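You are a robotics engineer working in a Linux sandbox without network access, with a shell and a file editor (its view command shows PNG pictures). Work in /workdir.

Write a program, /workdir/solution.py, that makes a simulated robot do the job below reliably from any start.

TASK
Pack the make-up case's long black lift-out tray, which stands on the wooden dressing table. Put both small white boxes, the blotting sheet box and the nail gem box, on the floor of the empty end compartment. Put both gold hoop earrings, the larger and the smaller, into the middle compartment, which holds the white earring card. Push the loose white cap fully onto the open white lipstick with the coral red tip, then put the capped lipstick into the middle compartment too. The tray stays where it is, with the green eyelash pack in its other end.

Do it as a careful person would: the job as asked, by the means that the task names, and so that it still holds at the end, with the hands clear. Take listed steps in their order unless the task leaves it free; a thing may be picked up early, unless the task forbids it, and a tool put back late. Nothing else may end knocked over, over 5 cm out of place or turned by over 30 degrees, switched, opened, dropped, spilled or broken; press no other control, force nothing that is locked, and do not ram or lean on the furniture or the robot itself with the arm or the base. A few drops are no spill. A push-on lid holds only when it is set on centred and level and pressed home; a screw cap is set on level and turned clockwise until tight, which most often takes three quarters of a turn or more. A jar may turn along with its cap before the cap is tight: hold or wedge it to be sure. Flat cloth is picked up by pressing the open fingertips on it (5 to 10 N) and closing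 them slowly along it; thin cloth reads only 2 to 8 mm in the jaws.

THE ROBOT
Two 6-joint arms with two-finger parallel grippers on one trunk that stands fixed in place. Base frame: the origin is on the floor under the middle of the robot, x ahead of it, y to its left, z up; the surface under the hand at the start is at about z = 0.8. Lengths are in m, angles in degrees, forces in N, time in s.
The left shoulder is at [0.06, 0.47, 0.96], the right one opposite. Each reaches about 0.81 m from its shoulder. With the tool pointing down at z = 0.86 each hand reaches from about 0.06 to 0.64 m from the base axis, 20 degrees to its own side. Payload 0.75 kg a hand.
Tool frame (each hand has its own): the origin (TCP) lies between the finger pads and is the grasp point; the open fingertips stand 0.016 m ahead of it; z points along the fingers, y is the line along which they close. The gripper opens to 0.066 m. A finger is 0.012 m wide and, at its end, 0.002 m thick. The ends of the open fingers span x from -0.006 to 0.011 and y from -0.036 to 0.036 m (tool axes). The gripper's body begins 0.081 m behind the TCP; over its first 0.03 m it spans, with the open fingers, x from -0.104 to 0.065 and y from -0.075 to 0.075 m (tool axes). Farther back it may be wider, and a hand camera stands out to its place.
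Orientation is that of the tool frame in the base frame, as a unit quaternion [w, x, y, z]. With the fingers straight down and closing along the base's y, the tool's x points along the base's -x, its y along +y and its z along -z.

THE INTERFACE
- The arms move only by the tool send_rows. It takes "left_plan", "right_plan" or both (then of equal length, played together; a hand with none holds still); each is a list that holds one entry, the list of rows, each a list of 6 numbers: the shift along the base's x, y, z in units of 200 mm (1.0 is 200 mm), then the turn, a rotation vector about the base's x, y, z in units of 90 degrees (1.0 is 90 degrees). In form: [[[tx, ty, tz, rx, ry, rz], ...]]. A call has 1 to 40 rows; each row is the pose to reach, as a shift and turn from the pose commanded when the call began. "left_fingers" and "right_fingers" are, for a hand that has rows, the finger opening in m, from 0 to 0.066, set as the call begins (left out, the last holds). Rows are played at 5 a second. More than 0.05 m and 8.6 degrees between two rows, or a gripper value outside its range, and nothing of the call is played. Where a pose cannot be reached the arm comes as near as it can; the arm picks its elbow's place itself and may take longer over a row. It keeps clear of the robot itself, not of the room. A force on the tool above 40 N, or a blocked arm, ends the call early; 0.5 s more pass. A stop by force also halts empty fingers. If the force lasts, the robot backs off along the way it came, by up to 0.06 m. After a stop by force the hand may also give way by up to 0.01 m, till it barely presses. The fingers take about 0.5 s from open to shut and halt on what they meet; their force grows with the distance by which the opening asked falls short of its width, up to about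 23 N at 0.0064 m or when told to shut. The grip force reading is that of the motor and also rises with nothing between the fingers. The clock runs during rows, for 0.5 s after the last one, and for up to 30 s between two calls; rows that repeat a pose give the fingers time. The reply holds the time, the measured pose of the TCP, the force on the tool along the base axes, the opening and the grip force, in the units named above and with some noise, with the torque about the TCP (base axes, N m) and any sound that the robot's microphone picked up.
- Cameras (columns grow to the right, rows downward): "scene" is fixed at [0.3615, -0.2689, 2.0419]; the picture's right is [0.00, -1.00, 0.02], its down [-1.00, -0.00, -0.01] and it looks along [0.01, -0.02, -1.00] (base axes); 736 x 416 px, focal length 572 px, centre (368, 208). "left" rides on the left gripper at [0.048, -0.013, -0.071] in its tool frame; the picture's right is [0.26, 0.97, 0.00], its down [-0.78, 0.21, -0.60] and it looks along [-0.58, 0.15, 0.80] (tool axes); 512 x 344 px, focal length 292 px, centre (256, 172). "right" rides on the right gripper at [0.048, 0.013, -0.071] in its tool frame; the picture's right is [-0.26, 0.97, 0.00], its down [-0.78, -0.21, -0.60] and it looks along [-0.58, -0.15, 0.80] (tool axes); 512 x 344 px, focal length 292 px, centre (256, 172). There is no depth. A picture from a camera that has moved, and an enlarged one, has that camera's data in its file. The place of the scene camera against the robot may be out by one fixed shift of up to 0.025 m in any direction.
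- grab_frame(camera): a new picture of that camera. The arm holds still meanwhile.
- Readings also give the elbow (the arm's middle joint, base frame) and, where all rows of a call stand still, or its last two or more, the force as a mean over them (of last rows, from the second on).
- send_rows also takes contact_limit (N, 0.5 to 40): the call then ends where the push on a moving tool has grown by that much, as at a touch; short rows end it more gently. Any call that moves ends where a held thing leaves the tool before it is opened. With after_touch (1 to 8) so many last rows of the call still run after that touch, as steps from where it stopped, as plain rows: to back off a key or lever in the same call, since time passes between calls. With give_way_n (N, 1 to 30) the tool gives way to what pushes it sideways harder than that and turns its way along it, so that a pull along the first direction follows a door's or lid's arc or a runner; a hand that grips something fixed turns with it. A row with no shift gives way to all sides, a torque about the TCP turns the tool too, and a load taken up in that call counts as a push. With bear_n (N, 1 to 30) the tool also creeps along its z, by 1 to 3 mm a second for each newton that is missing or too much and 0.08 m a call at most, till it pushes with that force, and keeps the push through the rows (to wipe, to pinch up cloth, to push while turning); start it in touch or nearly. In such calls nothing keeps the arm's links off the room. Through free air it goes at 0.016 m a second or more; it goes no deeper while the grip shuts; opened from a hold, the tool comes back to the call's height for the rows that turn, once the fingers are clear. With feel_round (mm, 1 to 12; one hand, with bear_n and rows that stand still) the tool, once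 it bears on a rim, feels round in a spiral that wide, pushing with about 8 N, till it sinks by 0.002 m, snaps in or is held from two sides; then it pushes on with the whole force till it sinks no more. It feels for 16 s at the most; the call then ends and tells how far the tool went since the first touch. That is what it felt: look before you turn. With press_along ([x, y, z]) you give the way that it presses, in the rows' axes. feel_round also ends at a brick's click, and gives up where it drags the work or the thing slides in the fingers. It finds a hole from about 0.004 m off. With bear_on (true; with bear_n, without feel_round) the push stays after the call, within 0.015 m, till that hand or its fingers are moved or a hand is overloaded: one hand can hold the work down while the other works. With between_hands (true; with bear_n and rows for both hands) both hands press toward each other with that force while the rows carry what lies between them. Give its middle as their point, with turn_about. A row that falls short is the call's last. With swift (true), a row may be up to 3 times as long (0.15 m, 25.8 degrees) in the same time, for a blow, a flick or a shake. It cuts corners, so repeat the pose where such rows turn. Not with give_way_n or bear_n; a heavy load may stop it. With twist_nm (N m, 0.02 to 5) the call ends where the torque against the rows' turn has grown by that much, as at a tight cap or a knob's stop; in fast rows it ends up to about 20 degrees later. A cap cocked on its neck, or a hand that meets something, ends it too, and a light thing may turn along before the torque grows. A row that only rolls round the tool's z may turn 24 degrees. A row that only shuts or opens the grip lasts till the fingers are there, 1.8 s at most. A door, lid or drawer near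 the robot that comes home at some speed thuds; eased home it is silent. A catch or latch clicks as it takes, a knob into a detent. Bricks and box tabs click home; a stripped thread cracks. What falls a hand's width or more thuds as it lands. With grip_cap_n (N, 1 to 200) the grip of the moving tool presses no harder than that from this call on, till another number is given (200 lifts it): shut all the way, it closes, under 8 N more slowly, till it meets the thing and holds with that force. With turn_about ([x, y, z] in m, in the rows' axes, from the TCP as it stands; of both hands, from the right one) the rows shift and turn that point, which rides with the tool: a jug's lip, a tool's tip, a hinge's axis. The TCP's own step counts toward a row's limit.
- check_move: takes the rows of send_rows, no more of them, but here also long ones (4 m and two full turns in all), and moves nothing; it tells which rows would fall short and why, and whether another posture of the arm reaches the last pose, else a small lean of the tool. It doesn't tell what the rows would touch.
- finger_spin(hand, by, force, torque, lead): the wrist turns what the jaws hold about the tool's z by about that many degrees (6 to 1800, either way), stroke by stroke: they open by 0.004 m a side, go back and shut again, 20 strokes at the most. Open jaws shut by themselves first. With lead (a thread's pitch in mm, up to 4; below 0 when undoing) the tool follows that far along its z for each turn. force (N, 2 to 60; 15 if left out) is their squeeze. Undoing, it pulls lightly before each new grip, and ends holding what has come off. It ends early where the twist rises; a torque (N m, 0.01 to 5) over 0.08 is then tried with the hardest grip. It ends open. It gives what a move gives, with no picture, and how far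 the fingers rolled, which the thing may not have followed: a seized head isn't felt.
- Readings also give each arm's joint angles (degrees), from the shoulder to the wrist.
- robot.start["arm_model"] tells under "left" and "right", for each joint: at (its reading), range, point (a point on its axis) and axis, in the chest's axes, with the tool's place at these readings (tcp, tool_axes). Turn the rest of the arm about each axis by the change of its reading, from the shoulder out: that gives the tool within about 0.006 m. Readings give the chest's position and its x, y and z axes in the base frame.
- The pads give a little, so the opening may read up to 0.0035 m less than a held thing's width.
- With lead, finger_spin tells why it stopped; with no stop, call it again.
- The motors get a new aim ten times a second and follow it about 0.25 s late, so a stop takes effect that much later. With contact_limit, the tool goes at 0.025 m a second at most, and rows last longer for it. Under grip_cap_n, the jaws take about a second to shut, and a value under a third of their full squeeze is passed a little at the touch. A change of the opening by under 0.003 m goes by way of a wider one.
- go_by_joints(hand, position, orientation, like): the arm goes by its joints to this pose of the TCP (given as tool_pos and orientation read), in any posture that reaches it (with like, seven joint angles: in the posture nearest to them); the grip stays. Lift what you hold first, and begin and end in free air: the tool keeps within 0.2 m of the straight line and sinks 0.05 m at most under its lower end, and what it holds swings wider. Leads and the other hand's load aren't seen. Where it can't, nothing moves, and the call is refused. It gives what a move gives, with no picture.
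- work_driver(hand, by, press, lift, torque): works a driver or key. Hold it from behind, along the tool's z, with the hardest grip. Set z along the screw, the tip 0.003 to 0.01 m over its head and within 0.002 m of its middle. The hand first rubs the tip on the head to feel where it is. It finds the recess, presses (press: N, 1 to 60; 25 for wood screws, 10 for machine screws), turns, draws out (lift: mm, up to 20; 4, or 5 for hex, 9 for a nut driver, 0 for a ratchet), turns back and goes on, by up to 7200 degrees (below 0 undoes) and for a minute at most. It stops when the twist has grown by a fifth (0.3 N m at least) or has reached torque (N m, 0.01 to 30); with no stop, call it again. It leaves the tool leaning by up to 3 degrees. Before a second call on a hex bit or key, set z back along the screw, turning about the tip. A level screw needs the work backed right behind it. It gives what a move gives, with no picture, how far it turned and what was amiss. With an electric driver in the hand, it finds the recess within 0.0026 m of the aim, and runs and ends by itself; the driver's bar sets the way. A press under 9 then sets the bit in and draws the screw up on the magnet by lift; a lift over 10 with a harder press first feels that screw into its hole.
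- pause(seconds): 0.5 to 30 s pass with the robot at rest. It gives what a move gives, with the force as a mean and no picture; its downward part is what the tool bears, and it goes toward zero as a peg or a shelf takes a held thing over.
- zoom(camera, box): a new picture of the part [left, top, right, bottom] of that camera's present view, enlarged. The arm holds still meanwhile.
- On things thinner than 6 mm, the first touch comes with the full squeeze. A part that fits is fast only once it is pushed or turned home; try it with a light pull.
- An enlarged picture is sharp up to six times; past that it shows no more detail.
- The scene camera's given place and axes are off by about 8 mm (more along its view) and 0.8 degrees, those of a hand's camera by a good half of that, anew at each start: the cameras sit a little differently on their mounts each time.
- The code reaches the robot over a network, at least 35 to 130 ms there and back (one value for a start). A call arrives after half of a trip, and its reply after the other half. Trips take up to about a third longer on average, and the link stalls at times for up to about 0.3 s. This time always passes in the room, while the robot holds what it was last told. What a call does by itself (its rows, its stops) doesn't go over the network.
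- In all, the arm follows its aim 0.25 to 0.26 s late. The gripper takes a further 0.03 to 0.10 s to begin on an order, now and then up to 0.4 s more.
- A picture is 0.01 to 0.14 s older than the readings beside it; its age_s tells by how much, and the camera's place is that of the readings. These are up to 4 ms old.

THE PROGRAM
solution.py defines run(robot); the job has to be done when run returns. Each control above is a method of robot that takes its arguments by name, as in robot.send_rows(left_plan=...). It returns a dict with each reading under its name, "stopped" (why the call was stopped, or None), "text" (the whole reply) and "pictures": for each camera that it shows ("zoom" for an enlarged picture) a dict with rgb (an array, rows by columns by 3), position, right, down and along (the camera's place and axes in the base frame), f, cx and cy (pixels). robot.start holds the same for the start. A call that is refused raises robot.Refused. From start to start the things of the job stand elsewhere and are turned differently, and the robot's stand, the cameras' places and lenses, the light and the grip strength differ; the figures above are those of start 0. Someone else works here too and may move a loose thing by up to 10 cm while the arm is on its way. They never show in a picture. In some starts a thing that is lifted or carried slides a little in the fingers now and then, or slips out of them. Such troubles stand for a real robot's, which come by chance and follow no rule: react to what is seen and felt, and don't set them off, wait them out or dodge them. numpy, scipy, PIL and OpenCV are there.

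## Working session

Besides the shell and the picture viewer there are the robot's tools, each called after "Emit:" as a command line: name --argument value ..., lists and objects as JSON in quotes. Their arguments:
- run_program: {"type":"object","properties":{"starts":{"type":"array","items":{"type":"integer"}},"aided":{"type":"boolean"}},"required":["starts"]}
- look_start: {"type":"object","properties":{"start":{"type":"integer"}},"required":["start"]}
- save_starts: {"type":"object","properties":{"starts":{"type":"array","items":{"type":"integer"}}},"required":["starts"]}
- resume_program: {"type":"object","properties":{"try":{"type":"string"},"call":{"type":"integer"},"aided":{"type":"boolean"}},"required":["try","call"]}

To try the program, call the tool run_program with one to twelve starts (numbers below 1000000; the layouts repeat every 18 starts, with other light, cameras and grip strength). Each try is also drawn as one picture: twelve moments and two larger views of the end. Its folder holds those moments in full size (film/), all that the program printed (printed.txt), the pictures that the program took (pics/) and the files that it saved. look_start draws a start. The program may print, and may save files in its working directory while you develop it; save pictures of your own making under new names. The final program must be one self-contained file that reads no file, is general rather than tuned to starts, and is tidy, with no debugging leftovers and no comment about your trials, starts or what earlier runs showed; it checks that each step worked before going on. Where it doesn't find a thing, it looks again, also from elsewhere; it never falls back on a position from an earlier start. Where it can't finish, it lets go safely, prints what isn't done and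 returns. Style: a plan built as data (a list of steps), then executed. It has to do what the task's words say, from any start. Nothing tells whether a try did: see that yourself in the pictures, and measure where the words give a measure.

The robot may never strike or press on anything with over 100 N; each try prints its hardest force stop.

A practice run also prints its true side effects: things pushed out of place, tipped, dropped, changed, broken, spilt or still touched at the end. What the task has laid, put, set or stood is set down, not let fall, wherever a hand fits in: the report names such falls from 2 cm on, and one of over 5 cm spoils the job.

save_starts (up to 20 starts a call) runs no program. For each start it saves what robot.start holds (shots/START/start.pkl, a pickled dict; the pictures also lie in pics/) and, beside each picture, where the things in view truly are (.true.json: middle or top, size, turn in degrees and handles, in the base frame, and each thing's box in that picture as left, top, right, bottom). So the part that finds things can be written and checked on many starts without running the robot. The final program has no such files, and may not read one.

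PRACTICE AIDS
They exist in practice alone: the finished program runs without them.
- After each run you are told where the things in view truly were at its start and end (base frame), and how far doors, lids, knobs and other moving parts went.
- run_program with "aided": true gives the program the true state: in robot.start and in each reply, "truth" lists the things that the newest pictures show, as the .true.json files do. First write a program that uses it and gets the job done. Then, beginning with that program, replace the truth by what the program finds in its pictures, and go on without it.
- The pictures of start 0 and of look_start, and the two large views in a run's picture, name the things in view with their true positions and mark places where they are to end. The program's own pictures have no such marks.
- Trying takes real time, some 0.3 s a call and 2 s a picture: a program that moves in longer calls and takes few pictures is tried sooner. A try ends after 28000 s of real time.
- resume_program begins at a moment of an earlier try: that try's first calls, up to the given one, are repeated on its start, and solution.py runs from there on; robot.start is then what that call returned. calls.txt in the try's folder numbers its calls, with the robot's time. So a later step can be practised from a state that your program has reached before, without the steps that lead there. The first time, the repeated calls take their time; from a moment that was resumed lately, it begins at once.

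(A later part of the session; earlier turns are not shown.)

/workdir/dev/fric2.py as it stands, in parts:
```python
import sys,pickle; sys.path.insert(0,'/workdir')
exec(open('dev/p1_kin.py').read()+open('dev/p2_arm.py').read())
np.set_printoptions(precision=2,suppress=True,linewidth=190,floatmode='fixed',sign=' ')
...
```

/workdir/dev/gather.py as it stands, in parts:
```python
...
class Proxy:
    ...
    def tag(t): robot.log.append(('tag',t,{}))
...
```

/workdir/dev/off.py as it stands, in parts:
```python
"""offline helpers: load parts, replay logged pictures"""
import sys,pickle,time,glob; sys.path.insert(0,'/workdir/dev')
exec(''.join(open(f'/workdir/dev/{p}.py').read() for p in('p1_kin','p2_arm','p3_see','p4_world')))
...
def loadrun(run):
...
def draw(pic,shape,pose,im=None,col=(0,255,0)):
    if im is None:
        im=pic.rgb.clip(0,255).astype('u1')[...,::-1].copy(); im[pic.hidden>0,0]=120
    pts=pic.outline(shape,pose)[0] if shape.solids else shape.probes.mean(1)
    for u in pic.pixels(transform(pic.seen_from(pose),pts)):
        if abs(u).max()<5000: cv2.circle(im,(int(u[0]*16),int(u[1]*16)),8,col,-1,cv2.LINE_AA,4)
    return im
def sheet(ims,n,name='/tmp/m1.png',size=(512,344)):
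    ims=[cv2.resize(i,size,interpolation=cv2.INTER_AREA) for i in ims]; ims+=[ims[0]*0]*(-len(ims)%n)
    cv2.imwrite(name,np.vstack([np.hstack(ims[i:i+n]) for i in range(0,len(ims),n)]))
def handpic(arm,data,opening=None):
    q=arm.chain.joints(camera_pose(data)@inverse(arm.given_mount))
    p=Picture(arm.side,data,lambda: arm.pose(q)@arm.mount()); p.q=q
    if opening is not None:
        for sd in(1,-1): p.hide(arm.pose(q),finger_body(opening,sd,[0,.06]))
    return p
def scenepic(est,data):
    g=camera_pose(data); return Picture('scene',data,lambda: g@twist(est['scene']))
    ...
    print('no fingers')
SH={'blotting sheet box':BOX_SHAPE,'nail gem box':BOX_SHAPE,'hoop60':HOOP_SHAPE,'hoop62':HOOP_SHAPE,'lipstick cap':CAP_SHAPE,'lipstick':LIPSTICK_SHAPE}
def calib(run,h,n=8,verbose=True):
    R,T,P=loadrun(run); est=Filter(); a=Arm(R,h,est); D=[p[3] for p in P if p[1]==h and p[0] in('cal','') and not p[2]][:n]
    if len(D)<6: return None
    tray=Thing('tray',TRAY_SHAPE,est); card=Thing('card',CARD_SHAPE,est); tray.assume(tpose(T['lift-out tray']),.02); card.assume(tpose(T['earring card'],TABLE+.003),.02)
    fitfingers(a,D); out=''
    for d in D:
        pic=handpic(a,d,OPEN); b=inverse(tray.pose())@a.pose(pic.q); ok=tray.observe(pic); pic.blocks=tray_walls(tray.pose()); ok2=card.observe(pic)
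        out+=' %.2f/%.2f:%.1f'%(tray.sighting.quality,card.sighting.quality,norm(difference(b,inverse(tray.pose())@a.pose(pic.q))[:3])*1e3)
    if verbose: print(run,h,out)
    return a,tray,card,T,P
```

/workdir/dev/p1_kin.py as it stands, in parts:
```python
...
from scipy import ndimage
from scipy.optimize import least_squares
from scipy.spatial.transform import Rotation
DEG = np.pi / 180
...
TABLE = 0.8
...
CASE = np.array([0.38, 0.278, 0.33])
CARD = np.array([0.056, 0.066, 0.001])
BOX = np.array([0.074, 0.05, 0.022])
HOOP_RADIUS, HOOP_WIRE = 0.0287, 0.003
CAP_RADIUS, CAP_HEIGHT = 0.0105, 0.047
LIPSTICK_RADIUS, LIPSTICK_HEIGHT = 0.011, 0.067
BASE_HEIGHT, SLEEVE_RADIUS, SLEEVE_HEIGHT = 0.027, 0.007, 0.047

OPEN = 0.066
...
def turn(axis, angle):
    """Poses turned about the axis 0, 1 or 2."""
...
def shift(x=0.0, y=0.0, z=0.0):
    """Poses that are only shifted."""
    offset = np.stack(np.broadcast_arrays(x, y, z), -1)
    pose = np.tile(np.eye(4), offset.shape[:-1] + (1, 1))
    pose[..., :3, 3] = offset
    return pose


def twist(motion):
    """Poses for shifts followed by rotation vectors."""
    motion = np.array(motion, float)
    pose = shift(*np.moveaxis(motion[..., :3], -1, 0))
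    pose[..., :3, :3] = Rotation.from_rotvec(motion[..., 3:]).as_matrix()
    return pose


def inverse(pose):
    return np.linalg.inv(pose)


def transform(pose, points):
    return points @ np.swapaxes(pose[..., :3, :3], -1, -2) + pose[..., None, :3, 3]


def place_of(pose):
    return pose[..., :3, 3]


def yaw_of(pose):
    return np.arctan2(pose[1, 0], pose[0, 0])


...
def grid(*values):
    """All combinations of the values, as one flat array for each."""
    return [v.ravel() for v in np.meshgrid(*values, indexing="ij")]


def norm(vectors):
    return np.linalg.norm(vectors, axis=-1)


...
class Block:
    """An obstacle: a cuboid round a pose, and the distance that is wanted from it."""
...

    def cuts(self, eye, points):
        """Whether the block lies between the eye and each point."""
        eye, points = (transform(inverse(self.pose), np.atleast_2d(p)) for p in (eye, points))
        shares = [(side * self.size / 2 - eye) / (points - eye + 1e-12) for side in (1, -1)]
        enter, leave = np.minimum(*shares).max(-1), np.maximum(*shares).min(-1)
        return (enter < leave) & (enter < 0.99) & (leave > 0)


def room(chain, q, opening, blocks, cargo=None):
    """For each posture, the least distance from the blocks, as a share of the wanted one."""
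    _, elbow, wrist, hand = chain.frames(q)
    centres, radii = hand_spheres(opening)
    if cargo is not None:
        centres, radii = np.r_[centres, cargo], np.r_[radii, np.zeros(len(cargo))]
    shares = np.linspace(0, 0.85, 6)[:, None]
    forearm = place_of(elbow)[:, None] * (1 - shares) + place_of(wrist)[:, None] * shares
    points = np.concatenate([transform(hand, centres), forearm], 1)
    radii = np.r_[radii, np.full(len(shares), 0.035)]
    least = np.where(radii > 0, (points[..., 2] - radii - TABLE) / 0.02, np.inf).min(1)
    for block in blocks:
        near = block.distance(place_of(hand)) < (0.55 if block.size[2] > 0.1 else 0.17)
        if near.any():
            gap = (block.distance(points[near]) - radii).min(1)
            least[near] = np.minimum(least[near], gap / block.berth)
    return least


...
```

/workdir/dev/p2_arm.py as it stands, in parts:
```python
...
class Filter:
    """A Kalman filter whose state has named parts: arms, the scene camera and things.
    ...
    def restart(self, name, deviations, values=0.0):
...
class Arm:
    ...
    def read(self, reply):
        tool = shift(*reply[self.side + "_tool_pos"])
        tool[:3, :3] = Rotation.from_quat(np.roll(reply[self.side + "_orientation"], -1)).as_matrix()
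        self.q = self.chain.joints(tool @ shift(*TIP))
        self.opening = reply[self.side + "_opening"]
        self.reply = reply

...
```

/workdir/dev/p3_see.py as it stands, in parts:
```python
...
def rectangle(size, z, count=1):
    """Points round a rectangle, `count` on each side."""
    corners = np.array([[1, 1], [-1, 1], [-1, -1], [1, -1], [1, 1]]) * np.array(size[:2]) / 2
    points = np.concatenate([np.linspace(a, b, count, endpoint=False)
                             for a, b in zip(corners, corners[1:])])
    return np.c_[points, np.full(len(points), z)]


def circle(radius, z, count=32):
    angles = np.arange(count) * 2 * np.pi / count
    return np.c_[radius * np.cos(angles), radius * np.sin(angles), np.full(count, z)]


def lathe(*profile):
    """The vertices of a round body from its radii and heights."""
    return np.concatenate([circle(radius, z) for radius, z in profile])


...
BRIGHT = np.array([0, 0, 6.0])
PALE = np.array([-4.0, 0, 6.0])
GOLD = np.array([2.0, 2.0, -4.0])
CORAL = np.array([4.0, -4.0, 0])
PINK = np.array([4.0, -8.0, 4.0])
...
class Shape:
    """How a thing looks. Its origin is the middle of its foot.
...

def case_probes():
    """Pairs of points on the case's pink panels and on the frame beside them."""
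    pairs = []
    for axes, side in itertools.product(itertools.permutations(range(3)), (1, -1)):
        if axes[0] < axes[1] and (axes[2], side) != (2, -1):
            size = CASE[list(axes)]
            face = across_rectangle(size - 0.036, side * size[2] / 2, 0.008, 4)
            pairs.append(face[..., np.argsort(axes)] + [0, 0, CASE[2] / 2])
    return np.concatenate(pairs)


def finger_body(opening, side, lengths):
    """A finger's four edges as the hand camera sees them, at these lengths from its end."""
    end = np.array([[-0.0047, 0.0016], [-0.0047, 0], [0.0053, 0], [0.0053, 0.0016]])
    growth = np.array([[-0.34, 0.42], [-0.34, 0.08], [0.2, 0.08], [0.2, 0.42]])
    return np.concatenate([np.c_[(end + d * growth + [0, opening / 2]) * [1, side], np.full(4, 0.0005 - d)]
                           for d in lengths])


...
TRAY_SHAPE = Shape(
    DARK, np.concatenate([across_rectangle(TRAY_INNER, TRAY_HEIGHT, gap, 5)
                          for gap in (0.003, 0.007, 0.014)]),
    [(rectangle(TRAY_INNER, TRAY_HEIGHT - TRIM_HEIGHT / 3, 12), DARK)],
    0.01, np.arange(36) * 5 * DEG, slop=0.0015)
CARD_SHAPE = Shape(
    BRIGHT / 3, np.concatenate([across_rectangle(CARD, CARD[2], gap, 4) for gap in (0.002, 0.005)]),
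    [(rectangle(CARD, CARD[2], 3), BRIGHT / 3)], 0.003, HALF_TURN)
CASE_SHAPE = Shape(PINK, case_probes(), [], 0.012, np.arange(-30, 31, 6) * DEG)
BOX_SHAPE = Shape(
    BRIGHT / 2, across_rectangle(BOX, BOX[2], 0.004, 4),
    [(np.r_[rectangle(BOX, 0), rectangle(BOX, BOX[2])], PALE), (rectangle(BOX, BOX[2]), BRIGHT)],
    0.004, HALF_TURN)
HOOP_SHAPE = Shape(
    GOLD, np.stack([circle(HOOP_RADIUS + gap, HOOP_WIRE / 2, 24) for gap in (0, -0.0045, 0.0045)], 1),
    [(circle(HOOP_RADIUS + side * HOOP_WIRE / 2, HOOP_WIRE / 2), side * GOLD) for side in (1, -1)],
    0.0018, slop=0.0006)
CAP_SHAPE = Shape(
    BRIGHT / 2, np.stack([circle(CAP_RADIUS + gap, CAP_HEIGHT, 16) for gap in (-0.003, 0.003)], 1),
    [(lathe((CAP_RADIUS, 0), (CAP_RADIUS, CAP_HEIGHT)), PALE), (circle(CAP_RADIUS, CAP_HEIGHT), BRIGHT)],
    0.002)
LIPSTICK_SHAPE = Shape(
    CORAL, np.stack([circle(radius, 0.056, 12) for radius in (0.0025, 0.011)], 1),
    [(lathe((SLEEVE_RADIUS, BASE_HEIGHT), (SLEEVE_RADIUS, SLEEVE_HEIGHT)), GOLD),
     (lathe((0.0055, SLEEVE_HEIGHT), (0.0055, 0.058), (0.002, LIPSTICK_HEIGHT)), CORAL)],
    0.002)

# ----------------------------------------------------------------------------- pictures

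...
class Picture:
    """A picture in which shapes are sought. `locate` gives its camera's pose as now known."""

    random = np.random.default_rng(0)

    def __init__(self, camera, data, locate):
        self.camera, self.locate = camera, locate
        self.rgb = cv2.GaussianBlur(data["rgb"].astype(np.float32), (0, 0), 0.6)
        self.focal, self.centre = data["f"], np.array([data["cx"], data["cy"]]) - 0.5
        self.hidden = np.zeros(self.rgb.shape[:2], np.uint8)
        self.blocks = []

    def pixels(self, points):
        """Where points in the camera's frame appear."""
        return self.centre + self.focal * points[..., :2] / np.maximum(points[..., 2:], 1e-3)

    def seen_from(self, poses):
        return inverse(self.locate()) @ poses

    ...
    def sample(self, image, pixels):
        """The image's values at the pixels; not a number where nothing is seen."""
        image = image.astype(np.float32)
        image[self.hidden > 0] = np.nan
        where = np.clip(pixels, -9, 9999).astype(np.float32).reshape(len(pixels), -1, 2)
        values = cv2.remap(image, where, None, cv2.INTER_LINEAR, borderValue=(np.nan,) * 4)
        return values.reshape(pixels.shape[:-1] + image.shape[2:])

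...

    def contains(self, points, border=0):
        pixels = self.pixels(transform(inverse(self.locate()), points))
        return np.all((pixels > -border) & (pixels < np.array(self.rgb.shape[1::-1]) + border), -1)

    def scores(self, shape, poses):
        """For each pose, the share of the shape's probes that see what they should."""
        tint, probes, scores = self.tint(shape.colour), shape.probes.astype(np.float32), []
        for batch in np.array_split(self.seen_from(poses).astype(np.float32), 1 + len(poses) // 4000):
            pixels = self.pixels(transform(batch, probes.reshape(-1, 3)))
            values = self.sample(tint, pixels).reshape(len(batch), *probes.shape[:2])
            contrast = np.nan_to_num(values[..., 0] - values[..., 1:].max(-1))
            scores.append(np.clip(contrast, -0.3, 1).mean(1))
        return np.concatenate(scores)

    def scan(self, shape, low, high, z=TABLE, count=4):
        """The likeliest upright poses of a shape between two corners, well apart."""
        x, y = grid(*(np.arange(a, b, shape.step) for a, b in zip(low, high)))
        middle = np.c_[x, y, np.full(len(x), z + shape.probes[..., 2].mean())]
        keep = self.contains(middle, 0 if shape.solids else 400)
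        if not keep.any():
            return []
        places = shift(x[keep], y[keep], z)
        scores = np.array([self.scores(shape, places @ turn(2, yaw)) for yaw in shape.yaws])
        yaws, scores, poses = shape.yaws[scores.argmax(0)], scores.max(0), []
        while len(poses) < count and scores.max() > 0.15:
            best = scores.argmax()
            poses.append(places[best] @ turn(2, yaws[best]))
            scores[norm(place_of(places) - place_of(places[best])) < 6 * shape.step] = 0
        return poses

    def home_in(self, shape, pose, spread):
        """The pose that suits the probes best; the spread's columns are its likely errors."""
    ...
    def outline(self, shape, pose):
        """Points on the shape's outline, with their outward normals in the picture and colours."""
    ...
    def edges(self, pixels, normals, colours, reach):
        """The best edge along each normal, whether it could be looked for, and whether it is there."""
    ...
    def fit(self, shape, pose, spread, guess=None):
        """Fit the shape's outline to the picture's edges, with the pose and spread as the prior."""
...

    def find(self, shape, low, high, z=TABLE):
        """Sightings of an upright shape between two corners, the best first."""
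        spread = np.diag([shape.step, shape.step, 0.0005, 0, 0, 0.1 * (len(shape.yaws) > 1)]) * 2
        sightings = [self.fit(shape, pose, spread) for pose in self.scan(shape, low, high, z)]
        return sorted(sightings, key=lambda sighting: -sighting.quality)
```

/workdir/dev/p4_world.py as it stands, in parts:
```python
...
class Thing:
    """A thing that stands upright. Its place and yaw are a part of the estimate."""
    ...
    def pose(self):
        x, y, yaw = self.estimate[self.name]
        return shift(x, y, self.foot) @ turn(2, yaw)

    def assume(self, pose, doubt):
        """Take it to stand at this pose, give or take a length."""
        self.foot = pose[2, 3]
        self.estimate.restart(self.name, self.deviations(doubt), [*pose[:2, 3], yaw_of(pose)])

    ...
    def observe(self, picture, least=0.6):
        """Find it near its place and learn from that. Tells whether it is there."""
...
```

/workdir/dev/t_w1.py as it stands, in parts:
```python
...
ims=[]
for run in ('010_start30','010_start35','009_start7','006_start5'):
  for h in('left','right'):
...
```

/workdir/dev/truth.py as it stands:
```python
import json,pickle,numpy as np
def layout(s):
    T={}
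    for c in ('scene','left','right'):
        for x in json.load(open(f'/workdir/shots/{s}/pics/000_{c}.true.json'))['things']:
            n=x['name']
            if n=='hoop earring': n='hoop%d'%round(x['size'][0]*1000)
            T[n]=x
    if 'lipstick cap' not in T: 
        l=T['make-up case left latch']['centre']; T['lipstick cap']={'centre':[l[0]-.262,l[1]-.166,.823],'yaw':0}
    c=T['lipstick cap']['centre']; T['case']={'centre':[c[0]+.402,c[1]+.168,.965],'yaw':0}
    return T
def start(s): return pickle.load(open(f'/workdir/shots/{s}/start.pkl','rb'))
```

View /tmp/m1.png

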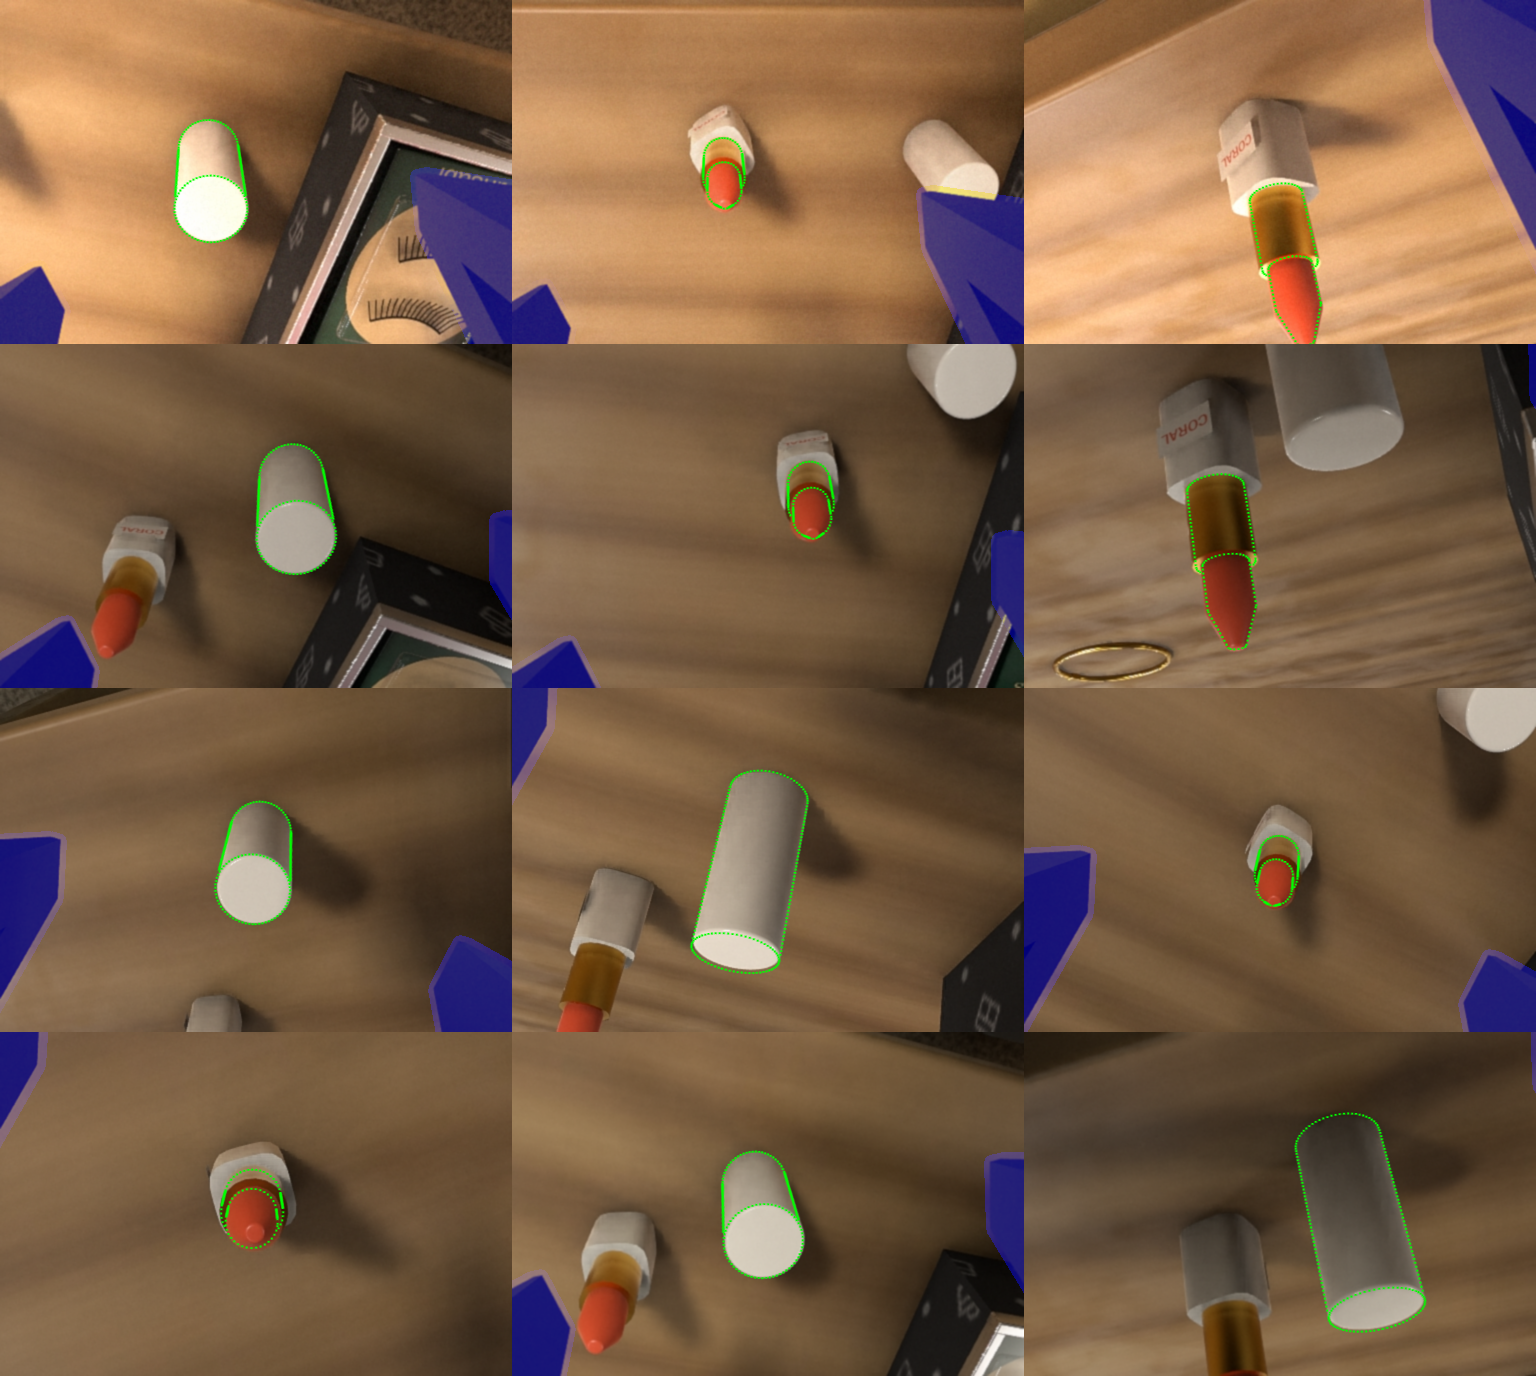

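```bash
cd /workdir/dev; cat > t_dim.py <<'E'
from off import *
def lip(p): return Shape(CORAL,LIPSTICK_SHAPE.probes,[(lathe((p[0],p[1]),(p[0],p[2])),GOLD),(lathe((p[3],p[2]),(p[3],p[4]),(p[5],p[6])),CORAL)],.002)
def cap(p): return Shape(CORAL,CAP_SHAPE.probes,[(lathe((p[0],0),(p[0],p[1]-.0006),(p[2],p[1])),PALE),(circle(p[2],p[1]),BRIGHT)],.002)
def hoop(p): return Shape(GOLD,HOOP_SHAPE.probes,[(circle(p[0]+s*p[1]/2,p[2],64),s*GOLD) for s in(1,-1)],.0018)
ims=[]
for run,h in (('010_start30','right'),('010_start35','right'),('006_start5','right')):
    a,tray,card,T,P=calib(run,h,20,False)
    for nm,mk,p0 in(('lipstick',lip,[.007,.027,.047,.0055,.058,.002,.067]),('lipstick cap',cap,[.0105,.047,.0102]),('hoop62',hoop,[.0287,.003,.0015])):
        pics=[handpic(a,d,OPEN) for tag,cam,z,d,_ in P if cam==h and tag.replace(' side','')==nm and z]
        c=np.array(T[nm]['centre'][:2]); th=Thing(nm,SH[nm],a.estimate); th.assume(min(pics[0].find(SH[nm],c-.03,c+.03),key=lambda s:-s.quality).pose,.01)
        for pic in pics: th.observe(pic,.3)
        x=np.r_[p0,0,0]; n=len(p0); P0=th.pose()
        for it in range(4):
            E=[]
            for pic in pics:
                ps=P0@shift(*x[n:]); pts,nn,cc=pic.outline(mk(x[:n]),ps); px=pic.pixels(transform(pic.seen_from(ps),pts)); e,iv,f=pic.edges(px,nn,cc,4-it*.5); E.append((pic,e[f],nn[f]))
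            def res(x):
                out=[(x[:n]-p0)/.002]
                for pic,e,nn in E:
                    ps=P0@shift(*x[n:]); sh=mk(x[:n]); sh.step=.0003; pts,n2,cc=pic.outline(sh,ps); px=pic.pixels(transform(pic.seen_from(ps),pts)); k=(norm(e[:,None]-px)+20*(nn@n2.T<.7)).argmin(1); out.append(((px[k]-e)*n2[k]).sum(1))
                return np.concatenate(out)
            x=least_squares(res,x,x_scale=1e-3,diff_step=None,loss='soft_l1',f_scale=.7,max_nfev=8).x
        print(run,nm,x*1e3,'%.2f'%np.median(abs(res(x))))
        if nm!='lipstick cap': ims.append(draw(pics[-1],mk(x[:n]),P0@shift(*x[n:])))
sheet(ims,3)
E
time python t_dim.py
```

```text
010_start30 lipstick [ 7.61 28.28 47.29  5.86 59.38  2.33 67.88  0.32 -0.15] 0.46
010_start30 lipstick cap [10.63 46.52 10.53  0.14  0.12] 0.16
010_start30 hoop62 [28.7   2.62  1.42  0.01 -0.03] 0.47
010_start35 lipstick [ 7.53 27.18 46.16  5.89 58.96  1.83 67.5   0.21 -0.35] 0.37
010_start35 lipstick cap [10.62 46.71 10.46  0.2  -0.02] 0.16
010_start35 hoop62 [28.51  2.5   1.61 -0.08  0.16] 0.58
006_start5 lipstick [ 7.51 25.51 44.43  5.97 57.08  1.86 65.85  0.36  0.08] 0.55
006_start5 lipstick cap [10.59 46.41 10.5   0.12  0.16] 0.29
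006_start5 hoop62 [28.53  2.55  1.8  -0.15  0.13] 0.43
real	0m54.152s
user	1m10.260s
sys	0m2.408s
```

View /tmp/m1.png

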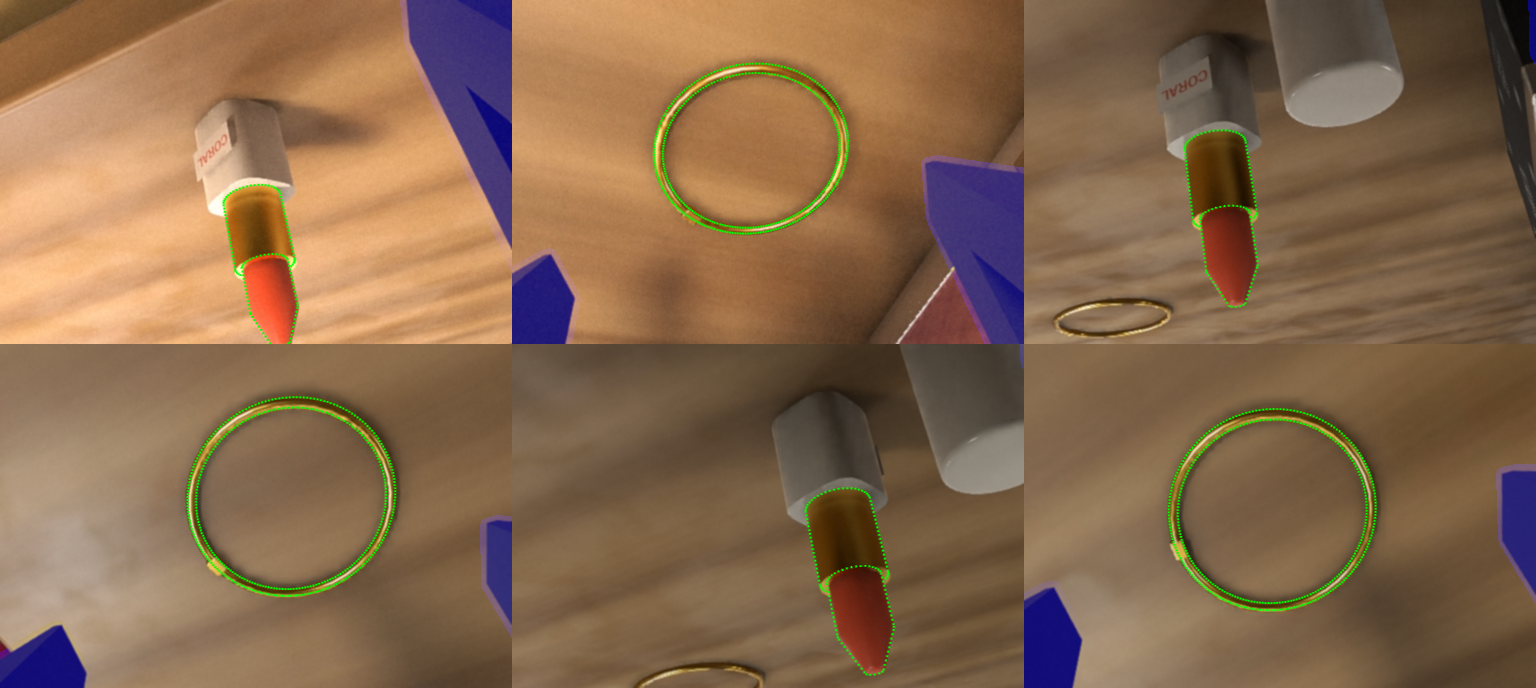

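```bash
cd /workdir/dev; python - <<'E'
s=open('p1_kin.py').read()
s=s.replace("HOOP_RADIUS, HOOP_WIRE = 0.0287, 0.003","HOOP_RADIUS, HOOP_WIRE = 0.0286, 0.0026")
s=s.replace("CAP_RADIUS, CAP_HEIGHT = 0.0105, 0.047","CAP_RADIUS, CAP_HEIGHT = 0.0106, 0.0466")
s=s.replace("""LIPSTICK_RADIUS, LIPSTICK_HEIGHT = 0.011, 0.067
BASE_HEIGHT, SLEEVE_RADIUS, SLEEVE_HEIGHT = 0.027, 0.007, 0.047
""","""BASE_RADIUS, BASE_HEIGHT = 0.0106, 0.0265
SLEEVE_RADIUS, SLEEVE_TOP = 0.0075, 0.0457
BULLET_RADIUS, BULLET_SHOULDER, BULLET_TOP = 0.0059, 0.0583, 0.067
CAPPED_HEIGHT = BASE_HEIGHT + CAP_HEIGHT
""")
a=s.index('    def cuts(self'); b=s.index('def room(')
s=s[:a]+'''    def cuts(self, eye, points):
        """Whether the block lies between the eye and each point."""
        eye, points = ((p - place_of(self.pose)) @ self.pose[:3, :3] for p in (eye, points))
        shares = [(side * self.size / 2 - eye) / (points - eye + 1e-12) for side in (1, -1)]
        enter, leave = np.minimum(*shares).max(-1), np.maximum(*shares).min(-1)
        return (enter < leave) & (enter < 0.99) & (leave > 0)


'''+s[b:]
open('p1_kin.py','w').write(s)
s=open('p3_see.py').read()
a=s.index('    [(lathe((SLEEVE_RADIUS, BASE'); b=s.index('# ----------------------------------------------------------------------------- pictures')
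s=s[:a]+'''    [(lathe((SLEEVE_RADIUS, BASE_HEIGHT), (SLEEVE_RADIUS, SLEEVE_TOP)), GOLD),
     (lathe((BULLET_RADIUS, SLEEVE_TOP), (BULLET_RADIUS, BULLET_SHOULDER), (0.002, BULLET_TOP)), CORAL)],
    0.002)
CAPPED_SHAPE = Shape(
    CAP_SHAPE.colour, CAP_SHAPE.probes + [0, 0, BASE_HEIGHT],
    [(lathe((BASE_RADIUS, 0), (CAP_RADIUS, CAPPED_HEIGHT)), PALE), (circle(CAP_RADIUS, CAPPED_HEIGHT), BRIGHT)],
    0.002, slop=0.0004)


'''+s[b:]
a=s.index('    def find(self')
s=s[:a]+'''    def find(self, shape, low, high, z=TABLE):
        """Sightings of an upright shape between two corners, the best first."""
        aside, tilt = 2 * shape.step + self.doubt, 2 * self.doubt
        spread = np.diag([aside, aside, self.doubt, tilt, tilt, 0.2 * (len(shape.yaws) > 1)])
        sightings = [self.fit(shape, pose, spread) for pose in self.scan(shape, low, high, z)]
        return sorted(sightings, key=lambda sighting: -sighting.quality)
'''
s=s.replace('''    """A picture in which shapes are sought. `locate` gives its camera's pose as now known."""
''','''    """A picture in which shapes are sought.

    `locate` gives its camera's pose as now known, and the doubt is that of the camera's height.
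    """
''').replace('''    def __init__(self, camera, data, locate):
        self.camera, self.locate = camera, locate
''','''    def __init__(self, camera, data, locate, doubt=0.015):
        self.camera, self.locate, self.doubt = camera, locate, doubt
''')
a=s.index('    def contains('); b=s.index('    def scores(')
s=s[:a]+'''    def shows(self, points, cameras=None):
        """Whether points are in plain view, from this camera's pose or from each of others."""
        cameras = self.locate()[None] if cameras is None else cameras
        shown = self.sample(self.hidden, self.pixels(transform(inverse(cameras), points))) == 0
        for block in self.blocks:
            shown &= ~block.cuts(place_of(cameras)[:, None], points)
        return shown

'''+s[b:]
s=s.replace('''        keep = self.contains(middle, 0 if shape.solids else 400)
''','''        pixels = self.pixels(transform(inverse(self.locate()), middle))
        keep = np.all(np.abs(pixels - self.size / 2) < self.size * (0.5 if shape.solids else 1), -1)
''').replace('''        self.hidden = np.zeros(self.rgb.shape[:2], np.uint8)
''','''        self.size = np.array(self.rgb.shape[1::-1])
        self.hidden = np.zeros(self.rgb.shape[:2], np.uint8)
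''')
open('p3_see.py','w').write(s)
E
cat > t_scene.py <<'E'
from off import *
import truth
ims=[]
def check(tag,T,full,tiles):
    t0=time.time(); S=full.find(TRAY_SHAPE,(.2,-.8),(.6,.8)); tt=np.array(T['lift-out tray']['centre'][:2]); off=place_of(S[0].pose)[:2]-tt
    line='%s tray %.2f %s'%(tag,S[0].quality,(off*1e3).round())
    P=full.scan(CASE_SHAPE,(.5,tt[1]-.4),(.9,tt[1]+.4),count=1); sp=np.diag([.01,.01,.01,0,0,.05]); P=P[0]@twist(sp@full.home_in(CASE_SHAPE,P[0],sp)); cc=np.array(T['lipstick cap']['centre'][:2])+[.402,.168]
    line+=' case %.2f %s %.0f'%(full.scores(CASE_SHAPE,P[None])[0],((place_of(P)[:2]-cc-off)*1e3).round(),yaw_of(P)/DEG)
    for nm,sh,names in(('box',BOX_SHAPE,['blotting sheet box','nail gem box']),('hoop',HOOP_SHAPE,['hoop60','hoop62']),('cap',CAP_SHAPE,['lipstick cap']),('lip',LIPSTICK_SHAPE,['lipstick']),('card',CARD_SHAPE,['earring card'])):
        S=sorted([s for p in tiles for s in p.find(sh,(.25,tt[1]-.65),(.75,tt[1]+.65))],key=lambda s:-s.quality)
        line+='\n      '+nm+' '+' '.join('%.2f%s'%(s.quality,''.join('*' if n in T and norm(place_of(s.pose)[:2]-off-T[n]['centre'][:2])<.025 else '' for n in names)) for s in S[:7])
    print(line,'%.1fs'%(time.time()-t0))
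for run in ('010_start30','010_start35','009_start7','006_start5'):
    R,T,P=loadrun(run); est=Filter(); est.restart('scene',np.ones(6)*.01); pics=[scenepic(est,p[3]) for p in P if p[1]=='scene']; check(run,T,pics[0],pics[1:])
for n in range(18):
    T=truth.layout(n); est=Filter(); est.restart('scene',np.ones(6)*.01); full=scenepic(est,truth.start(n)['pictures']['scene']); tt=np.array(T['lift-out tray']['centre'][:2])
    P=full.scan(CASE_SHAPE,(.5,tt[1]-.4),(.9,tt[1]+.4),count=1); sp=np.diag([.01,.01,.01,0,0,.05]); cc=np.array(T['lipstick cap']['centre'][:2])+[.402,.168]
    if not P: print(n,'no case'); continue
    P=P[0]@twist(sp@full.home_in(CASE_SHAPE,P[0],sp)); print(n,' case %.2f %s %.0f'%(full.scores(CASE_SHAPE,P[None])[0],((place_of(P)[:2]-cc)*1e3).round(),yaw_of(P)/DEG)); ims.append(draw(full,CASE_SHAPE,P))
sheet(ims,3,size=(552,312))
E
time python t_scene.py
```

```text
010_start30 tray 1.00 [15.  3.] case 0.33 [48. 67.] -2
      box 0.99* 0.94* 0.90* 0.85* 0.82 0.71 0.65
      hoop 0.86* 0.81*
      cap 1.00* 1.00* 0.57 0.55 0.53 0.49 0.30
      lip 0.65* 0.60* 0.44 0.38 0.32 0.30 0.29
      card 1.00* 1.00* 1.00* 1.00* 0.77 0.76 0.75 13.1s
010_start35 tray 0.69 [  6. -24.] case 0.24 [-112.  -76.] -31
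      box 0.99* 0.94* 0.72 0.59 0.53 0.51 0.50
      hoop 0.92* 0.39*
      cap 0.79* 0.71* 0.60 0.51 0.46 0.45 0.44
      lip 0.94* 0.94* 0.42 0.33* 0.31* 0.29 0.24
      card 0.95 0.79 0.77 0.66 0.64 0.58 0.58 11.8s
009_start7 tray 0.96 [-2.  6.] case 0.27 [8. 2.] -1
      box 0.90* 0.90* 0.61 0.50 0.49 0.46 0.39
      hoop 0.88* 0.84* 0.78* 0.57* 0.25
      cap 1.00* 1.00* 0.34 0.34 0.33 0.27 0.25
      lip 0.97* 0.42 0.27 0.23 0.22 0.18 0.14
      card 0.85* 0.85* 0.74 0.73 0.63* 0.62 0.61 12.8s
006_start5 tray 1.00 [19. 12.] case 0.28 [78. 19.] -1
      box 0.86* 0.79* 0.59 0.58 0.55 0.51 0.51
      hoop 0.95* 0.72* 0.59*
      cap 0.99* 0.49 0.35 0.31 0.30 0.30 0.29
      lip 0.79* 0.36 0.33 0.26 0.26 0.25 0.25
      card 1.00* 1.00* 1.00* 1.00* 0.96 0.77 0.77 15.2s
0  case 0.21 [ 35. -35.] -6
1  case 0.34 [64. 52.] -17
2  case 0.33 [108.  92.] -17
3 no case
4  case 0.17 [130. -38.] 31
5  case 0.27 [98. 31.] -1
6  case 0.32 [ 34. -75.] 25
7  case 0.25 [6. 6.] 0
8  case 0.30 [-59. -36.] 26
9  case 0.17 [22. -1.] -6
10  case 0.17 [-18. -18.] 1
11  case 0.22 [  39. -116.] -34
12  case 0.21 [ -53. -164.] 18
13  case 0.31 [55. 60.] -6
14 no case
15 no case
16  case 0.34 [ 93. -87.] -1
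17  case 0.22 [-31. -50.] -6
real	1m0.959s
user	1m7.807s
sys	0m2.982s
```

View /tmp/m1.png

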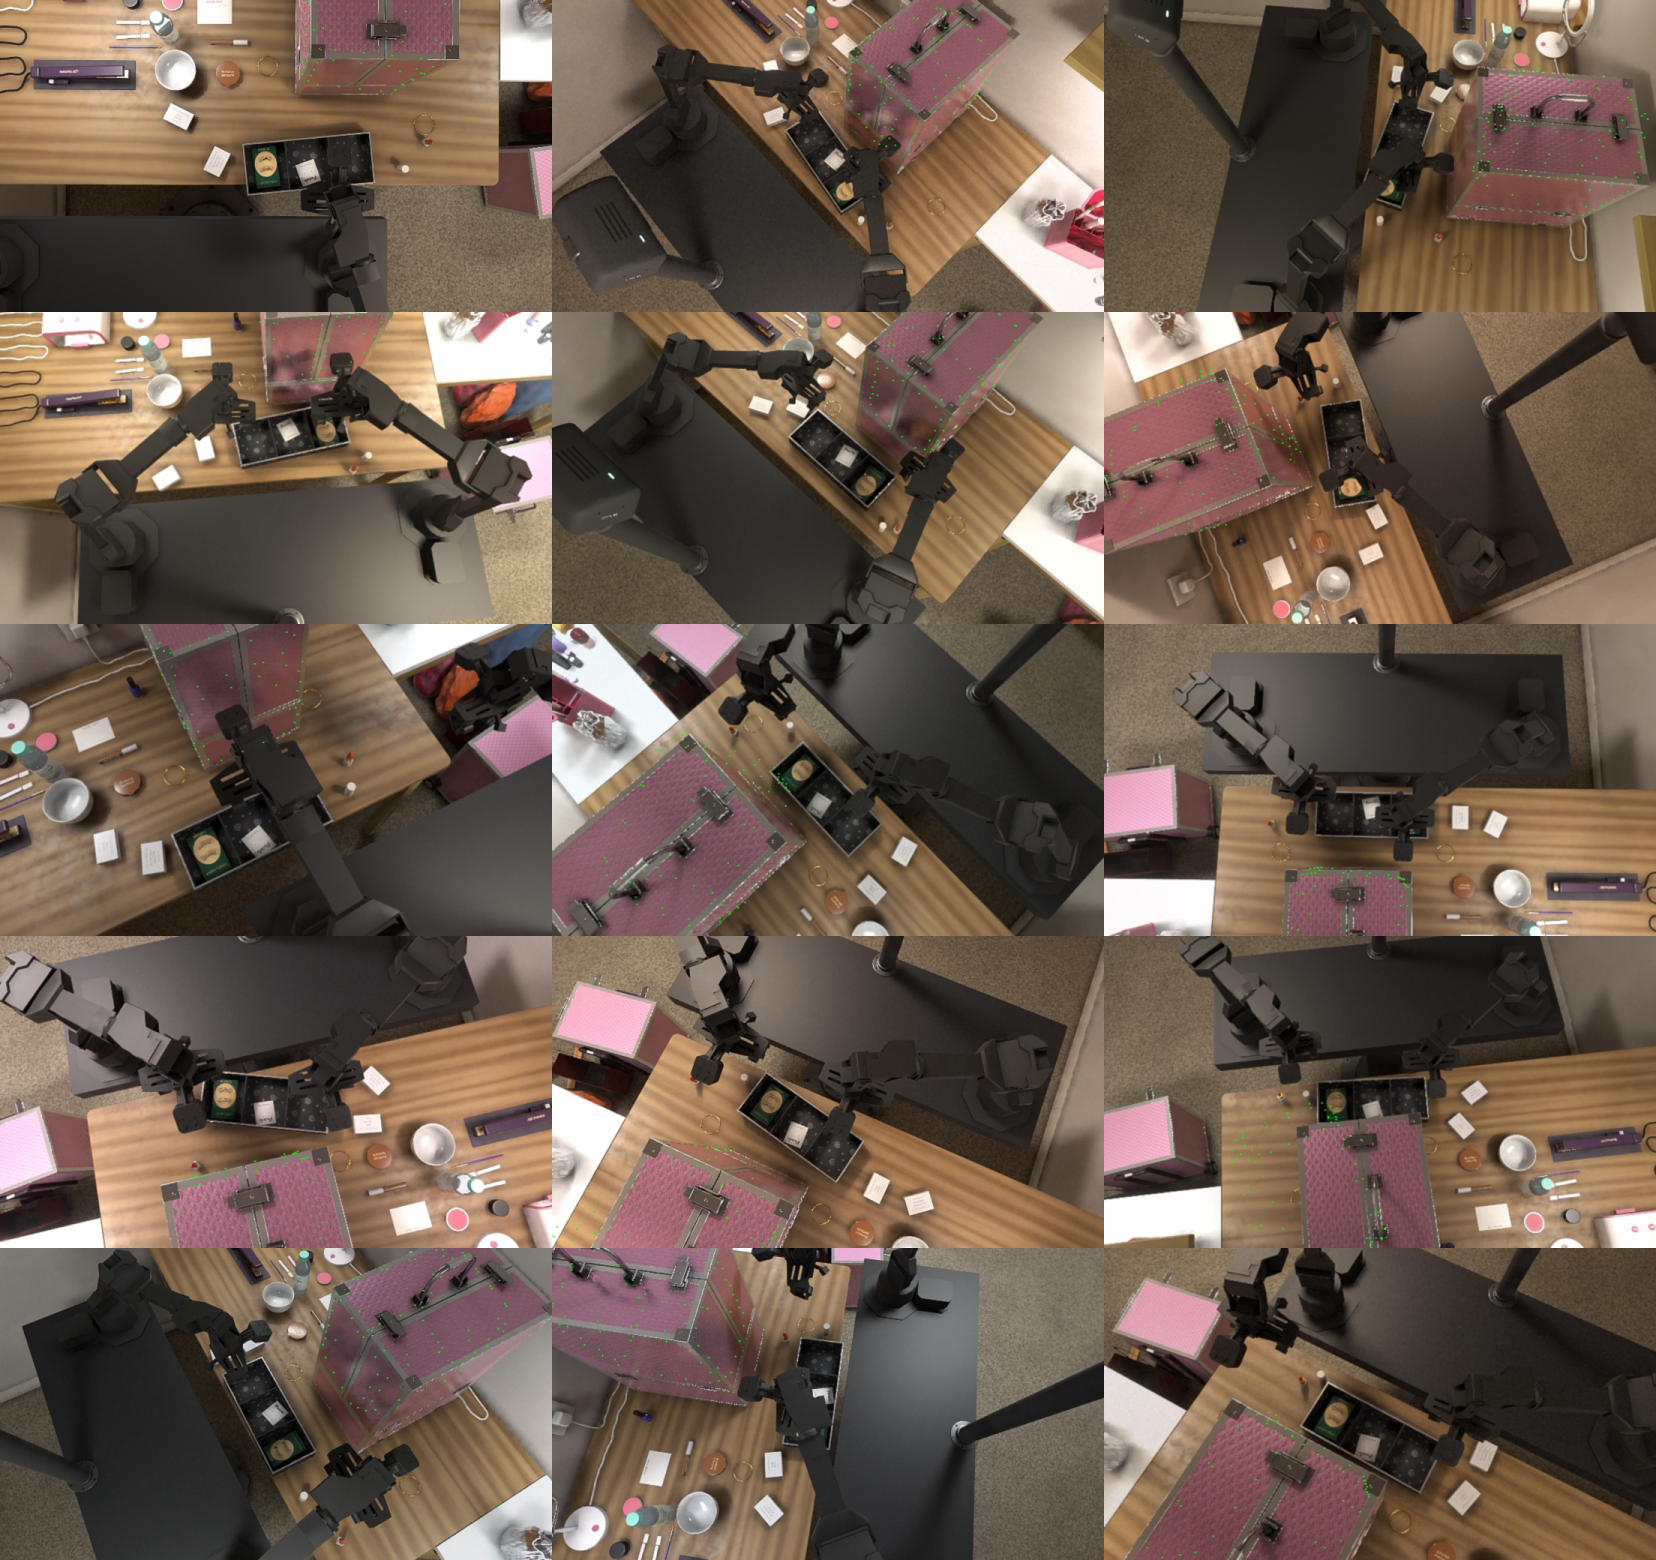

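```bash
cd /workdir/dev; python - <<'E'
s=open('p3_see.py').read()
a=s.index('def case_probes'); b=s.index('def finger_body')
s=s[:a]+s[b:]
a=s.index('CASE_SHAPE = '); b=s.index('BOX_SHAPE = ')
s=s[:a]+s[b:]
s=s.replace("self.size * (0.5 if shape.solids else 1), -1)","self.size / 2, -1)")
s+='''
    def find_case(self):
        """The middle of the case whose silhouette best covers what is pink, and how well it does."""
        pixels = np.stack(grid(*(np.arange(2, size, 4) for size in self.size)), -1)
        tint = self.sample(cv2.GaussianBlur(self.tint(PINK), (0, 0), 1.5), pixels)
        pink = np.nan_to_num(np.clip(tint - np.nanmedian(tint) - 1.2, -0.5, 1))
        camera = self.locate()
        ends = transform(camera, np.c_[(pixels - self.centre) / self.focal, np.ones(len(pixels))] * 3)

        def middle(x, y, yaw):
            return shift(x, y, TABLE + CASE[2] / 2) @ turn(2, yaw)

        def covered(values):
            return pink[Block(middle(*values), CASE - CASE_FRAME, 0).cuts(place_of(camera), ends)]

        best = differential_evolution(lambda values: -covered(values).sum(),
                                      [(0.55, 0.9), (-0.7, 0.7), (-0.3, 0.3)],
                                      popsize=10, tol=0.002, polish=False, seed=self.random)
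        return middle(*best.x), np.mean(covered(best.x))
'''
open('p3_see.py','w').write(s)
s=open('p1_kin.py').read()
s=s.replace("import least_squares","import differential_evolution").replace("CARD = np","CASE_FRAME = 0.024\nCARD = np")
open('p1_kin.py','w').write(s)
E
sed -i 's/^import sys,pickle,time,glob;/from scipy.optimize import least_squares\nimport sys,pickle,time,glob;/' off.py
cat > t_scene.py <<'E'
from off import *
import truth
ims=[]
def one(n,T,d):
    est=Filter(); est.restart('scene',np.ones(6)*.01); full=scenepic(est,d); tt=np.array(T['lift-out tray']['centre'][:2]); t0=time.time()
    P,q=full.find_case(); t1=time.time()-t0; cc=np.array(T['lipstick cap']['centre'][:2])+[.402,.168]
    S=full.find(TRAY_SHAPE,tt-.06,tt+.06); off=place_of(S[0].pose)[:2]-tt
    print(n,' case %.2f %s rel %s (%.2f) %.0f  %.1fs'%(q,((place_of(P)[:2]-cc)*1e3).round(),((place_of(P)[:2]-cc-off)*1e3).round(),S[0].quality,yaw_of(P)/DEG,t1))
    ims.append(draw(full,Shape(0,0,[(np.r_[rectangle(CASE,-.165),rectangle(CASE,.165)],PINK)],.01),P))
for run in ('010_start30','010_start35','009_start7','006_start5'):
    R,T,P=loadrun(run); one(run,T,P[0][3])
for n in range(18): one(n,truth.layout(n),truth.start(n)['pictures']['scene'])
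sheet(ims[:4]+ims[7:9]+ims[13:19],3,size=(552,312))
E
time python t_scene.py
```

```text
010_start30  case 0.47 [163.  71.] rel [148.  68.] (1.00) -8  1.6s
010_start35  case 0.57 [-28. -77.] rel [ -34. -132.] (0.42) -2  2.3s
009_start7  case 0.30 [ 0. -3.] rel [ 2. -9.] (0.95) -1  2.1s
006_start5  case 0.44 [121.  68.] rel [102.  56.] (1.00) -1  2.1s
0  case 0.59 [119. -60.] rel [101. -59.] (0.92) 0  4.0s
1  case 0.41 [121.  81.] rel [94. 83.] (0.41) -0  2.1s
2  case 0.45 [ 99. 107.] rel [96. 94.] (0.68) -0  1.9s
3  case 0.55 [18. 23.] rel [6. 2.] (0.95) -0  3.2s
4  case 0.18 [113. -28.] rel [ 82. -36.] (0.84) 2  4.9s
5  case 0.43 [138.  69.] rel [119.  57.] (1.00) -2  2.3s
6  case 0.57 [154. -91.] rel [147. -68.] (0.76) 3  2.5s
7  case 0.30 [ 77. -24.] rel [ 79. -30.] (0.66) 5  2.4s
8  case 0.57 [ 39. -55.] rel [ 59. -73.] (0.92) 2  2.7s
9  case 0.60 [21. -1.] rel [ 14. -13.] (0.72) 1  4.2s
10  case 0.57 [-9. 12.] rel [-12. -46.] (0.55) 1  2.1s
11  case 0.58 [ 75. -78.] rel [ 67. -62.] (0.92) -3  2.4s
12  case 0.58 [-11.  -6.] rel [-37.   6.] (0.77) 1  1.6s
13  case 0.42 [122.  66.] rel [141.  85.] (0.95) -4  1.8s
14  case 0.58 [ 47. -80.] rel [ 23. -75.] (0.90) -2  1.8s
15  case 0.59 [ -6. -20.] rel [-35.   5.] (0.88) -2  2.6s
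16  case 0.35 [125. -65.] rel [121. -50.] (0.69) 8  3.2s
17  case 0.60 [-23. -67.] rel [-10. -68.] (0.91) -0  1.3s
real	1m1.992s
user	0m59.864s
sys	0m1.225s
```

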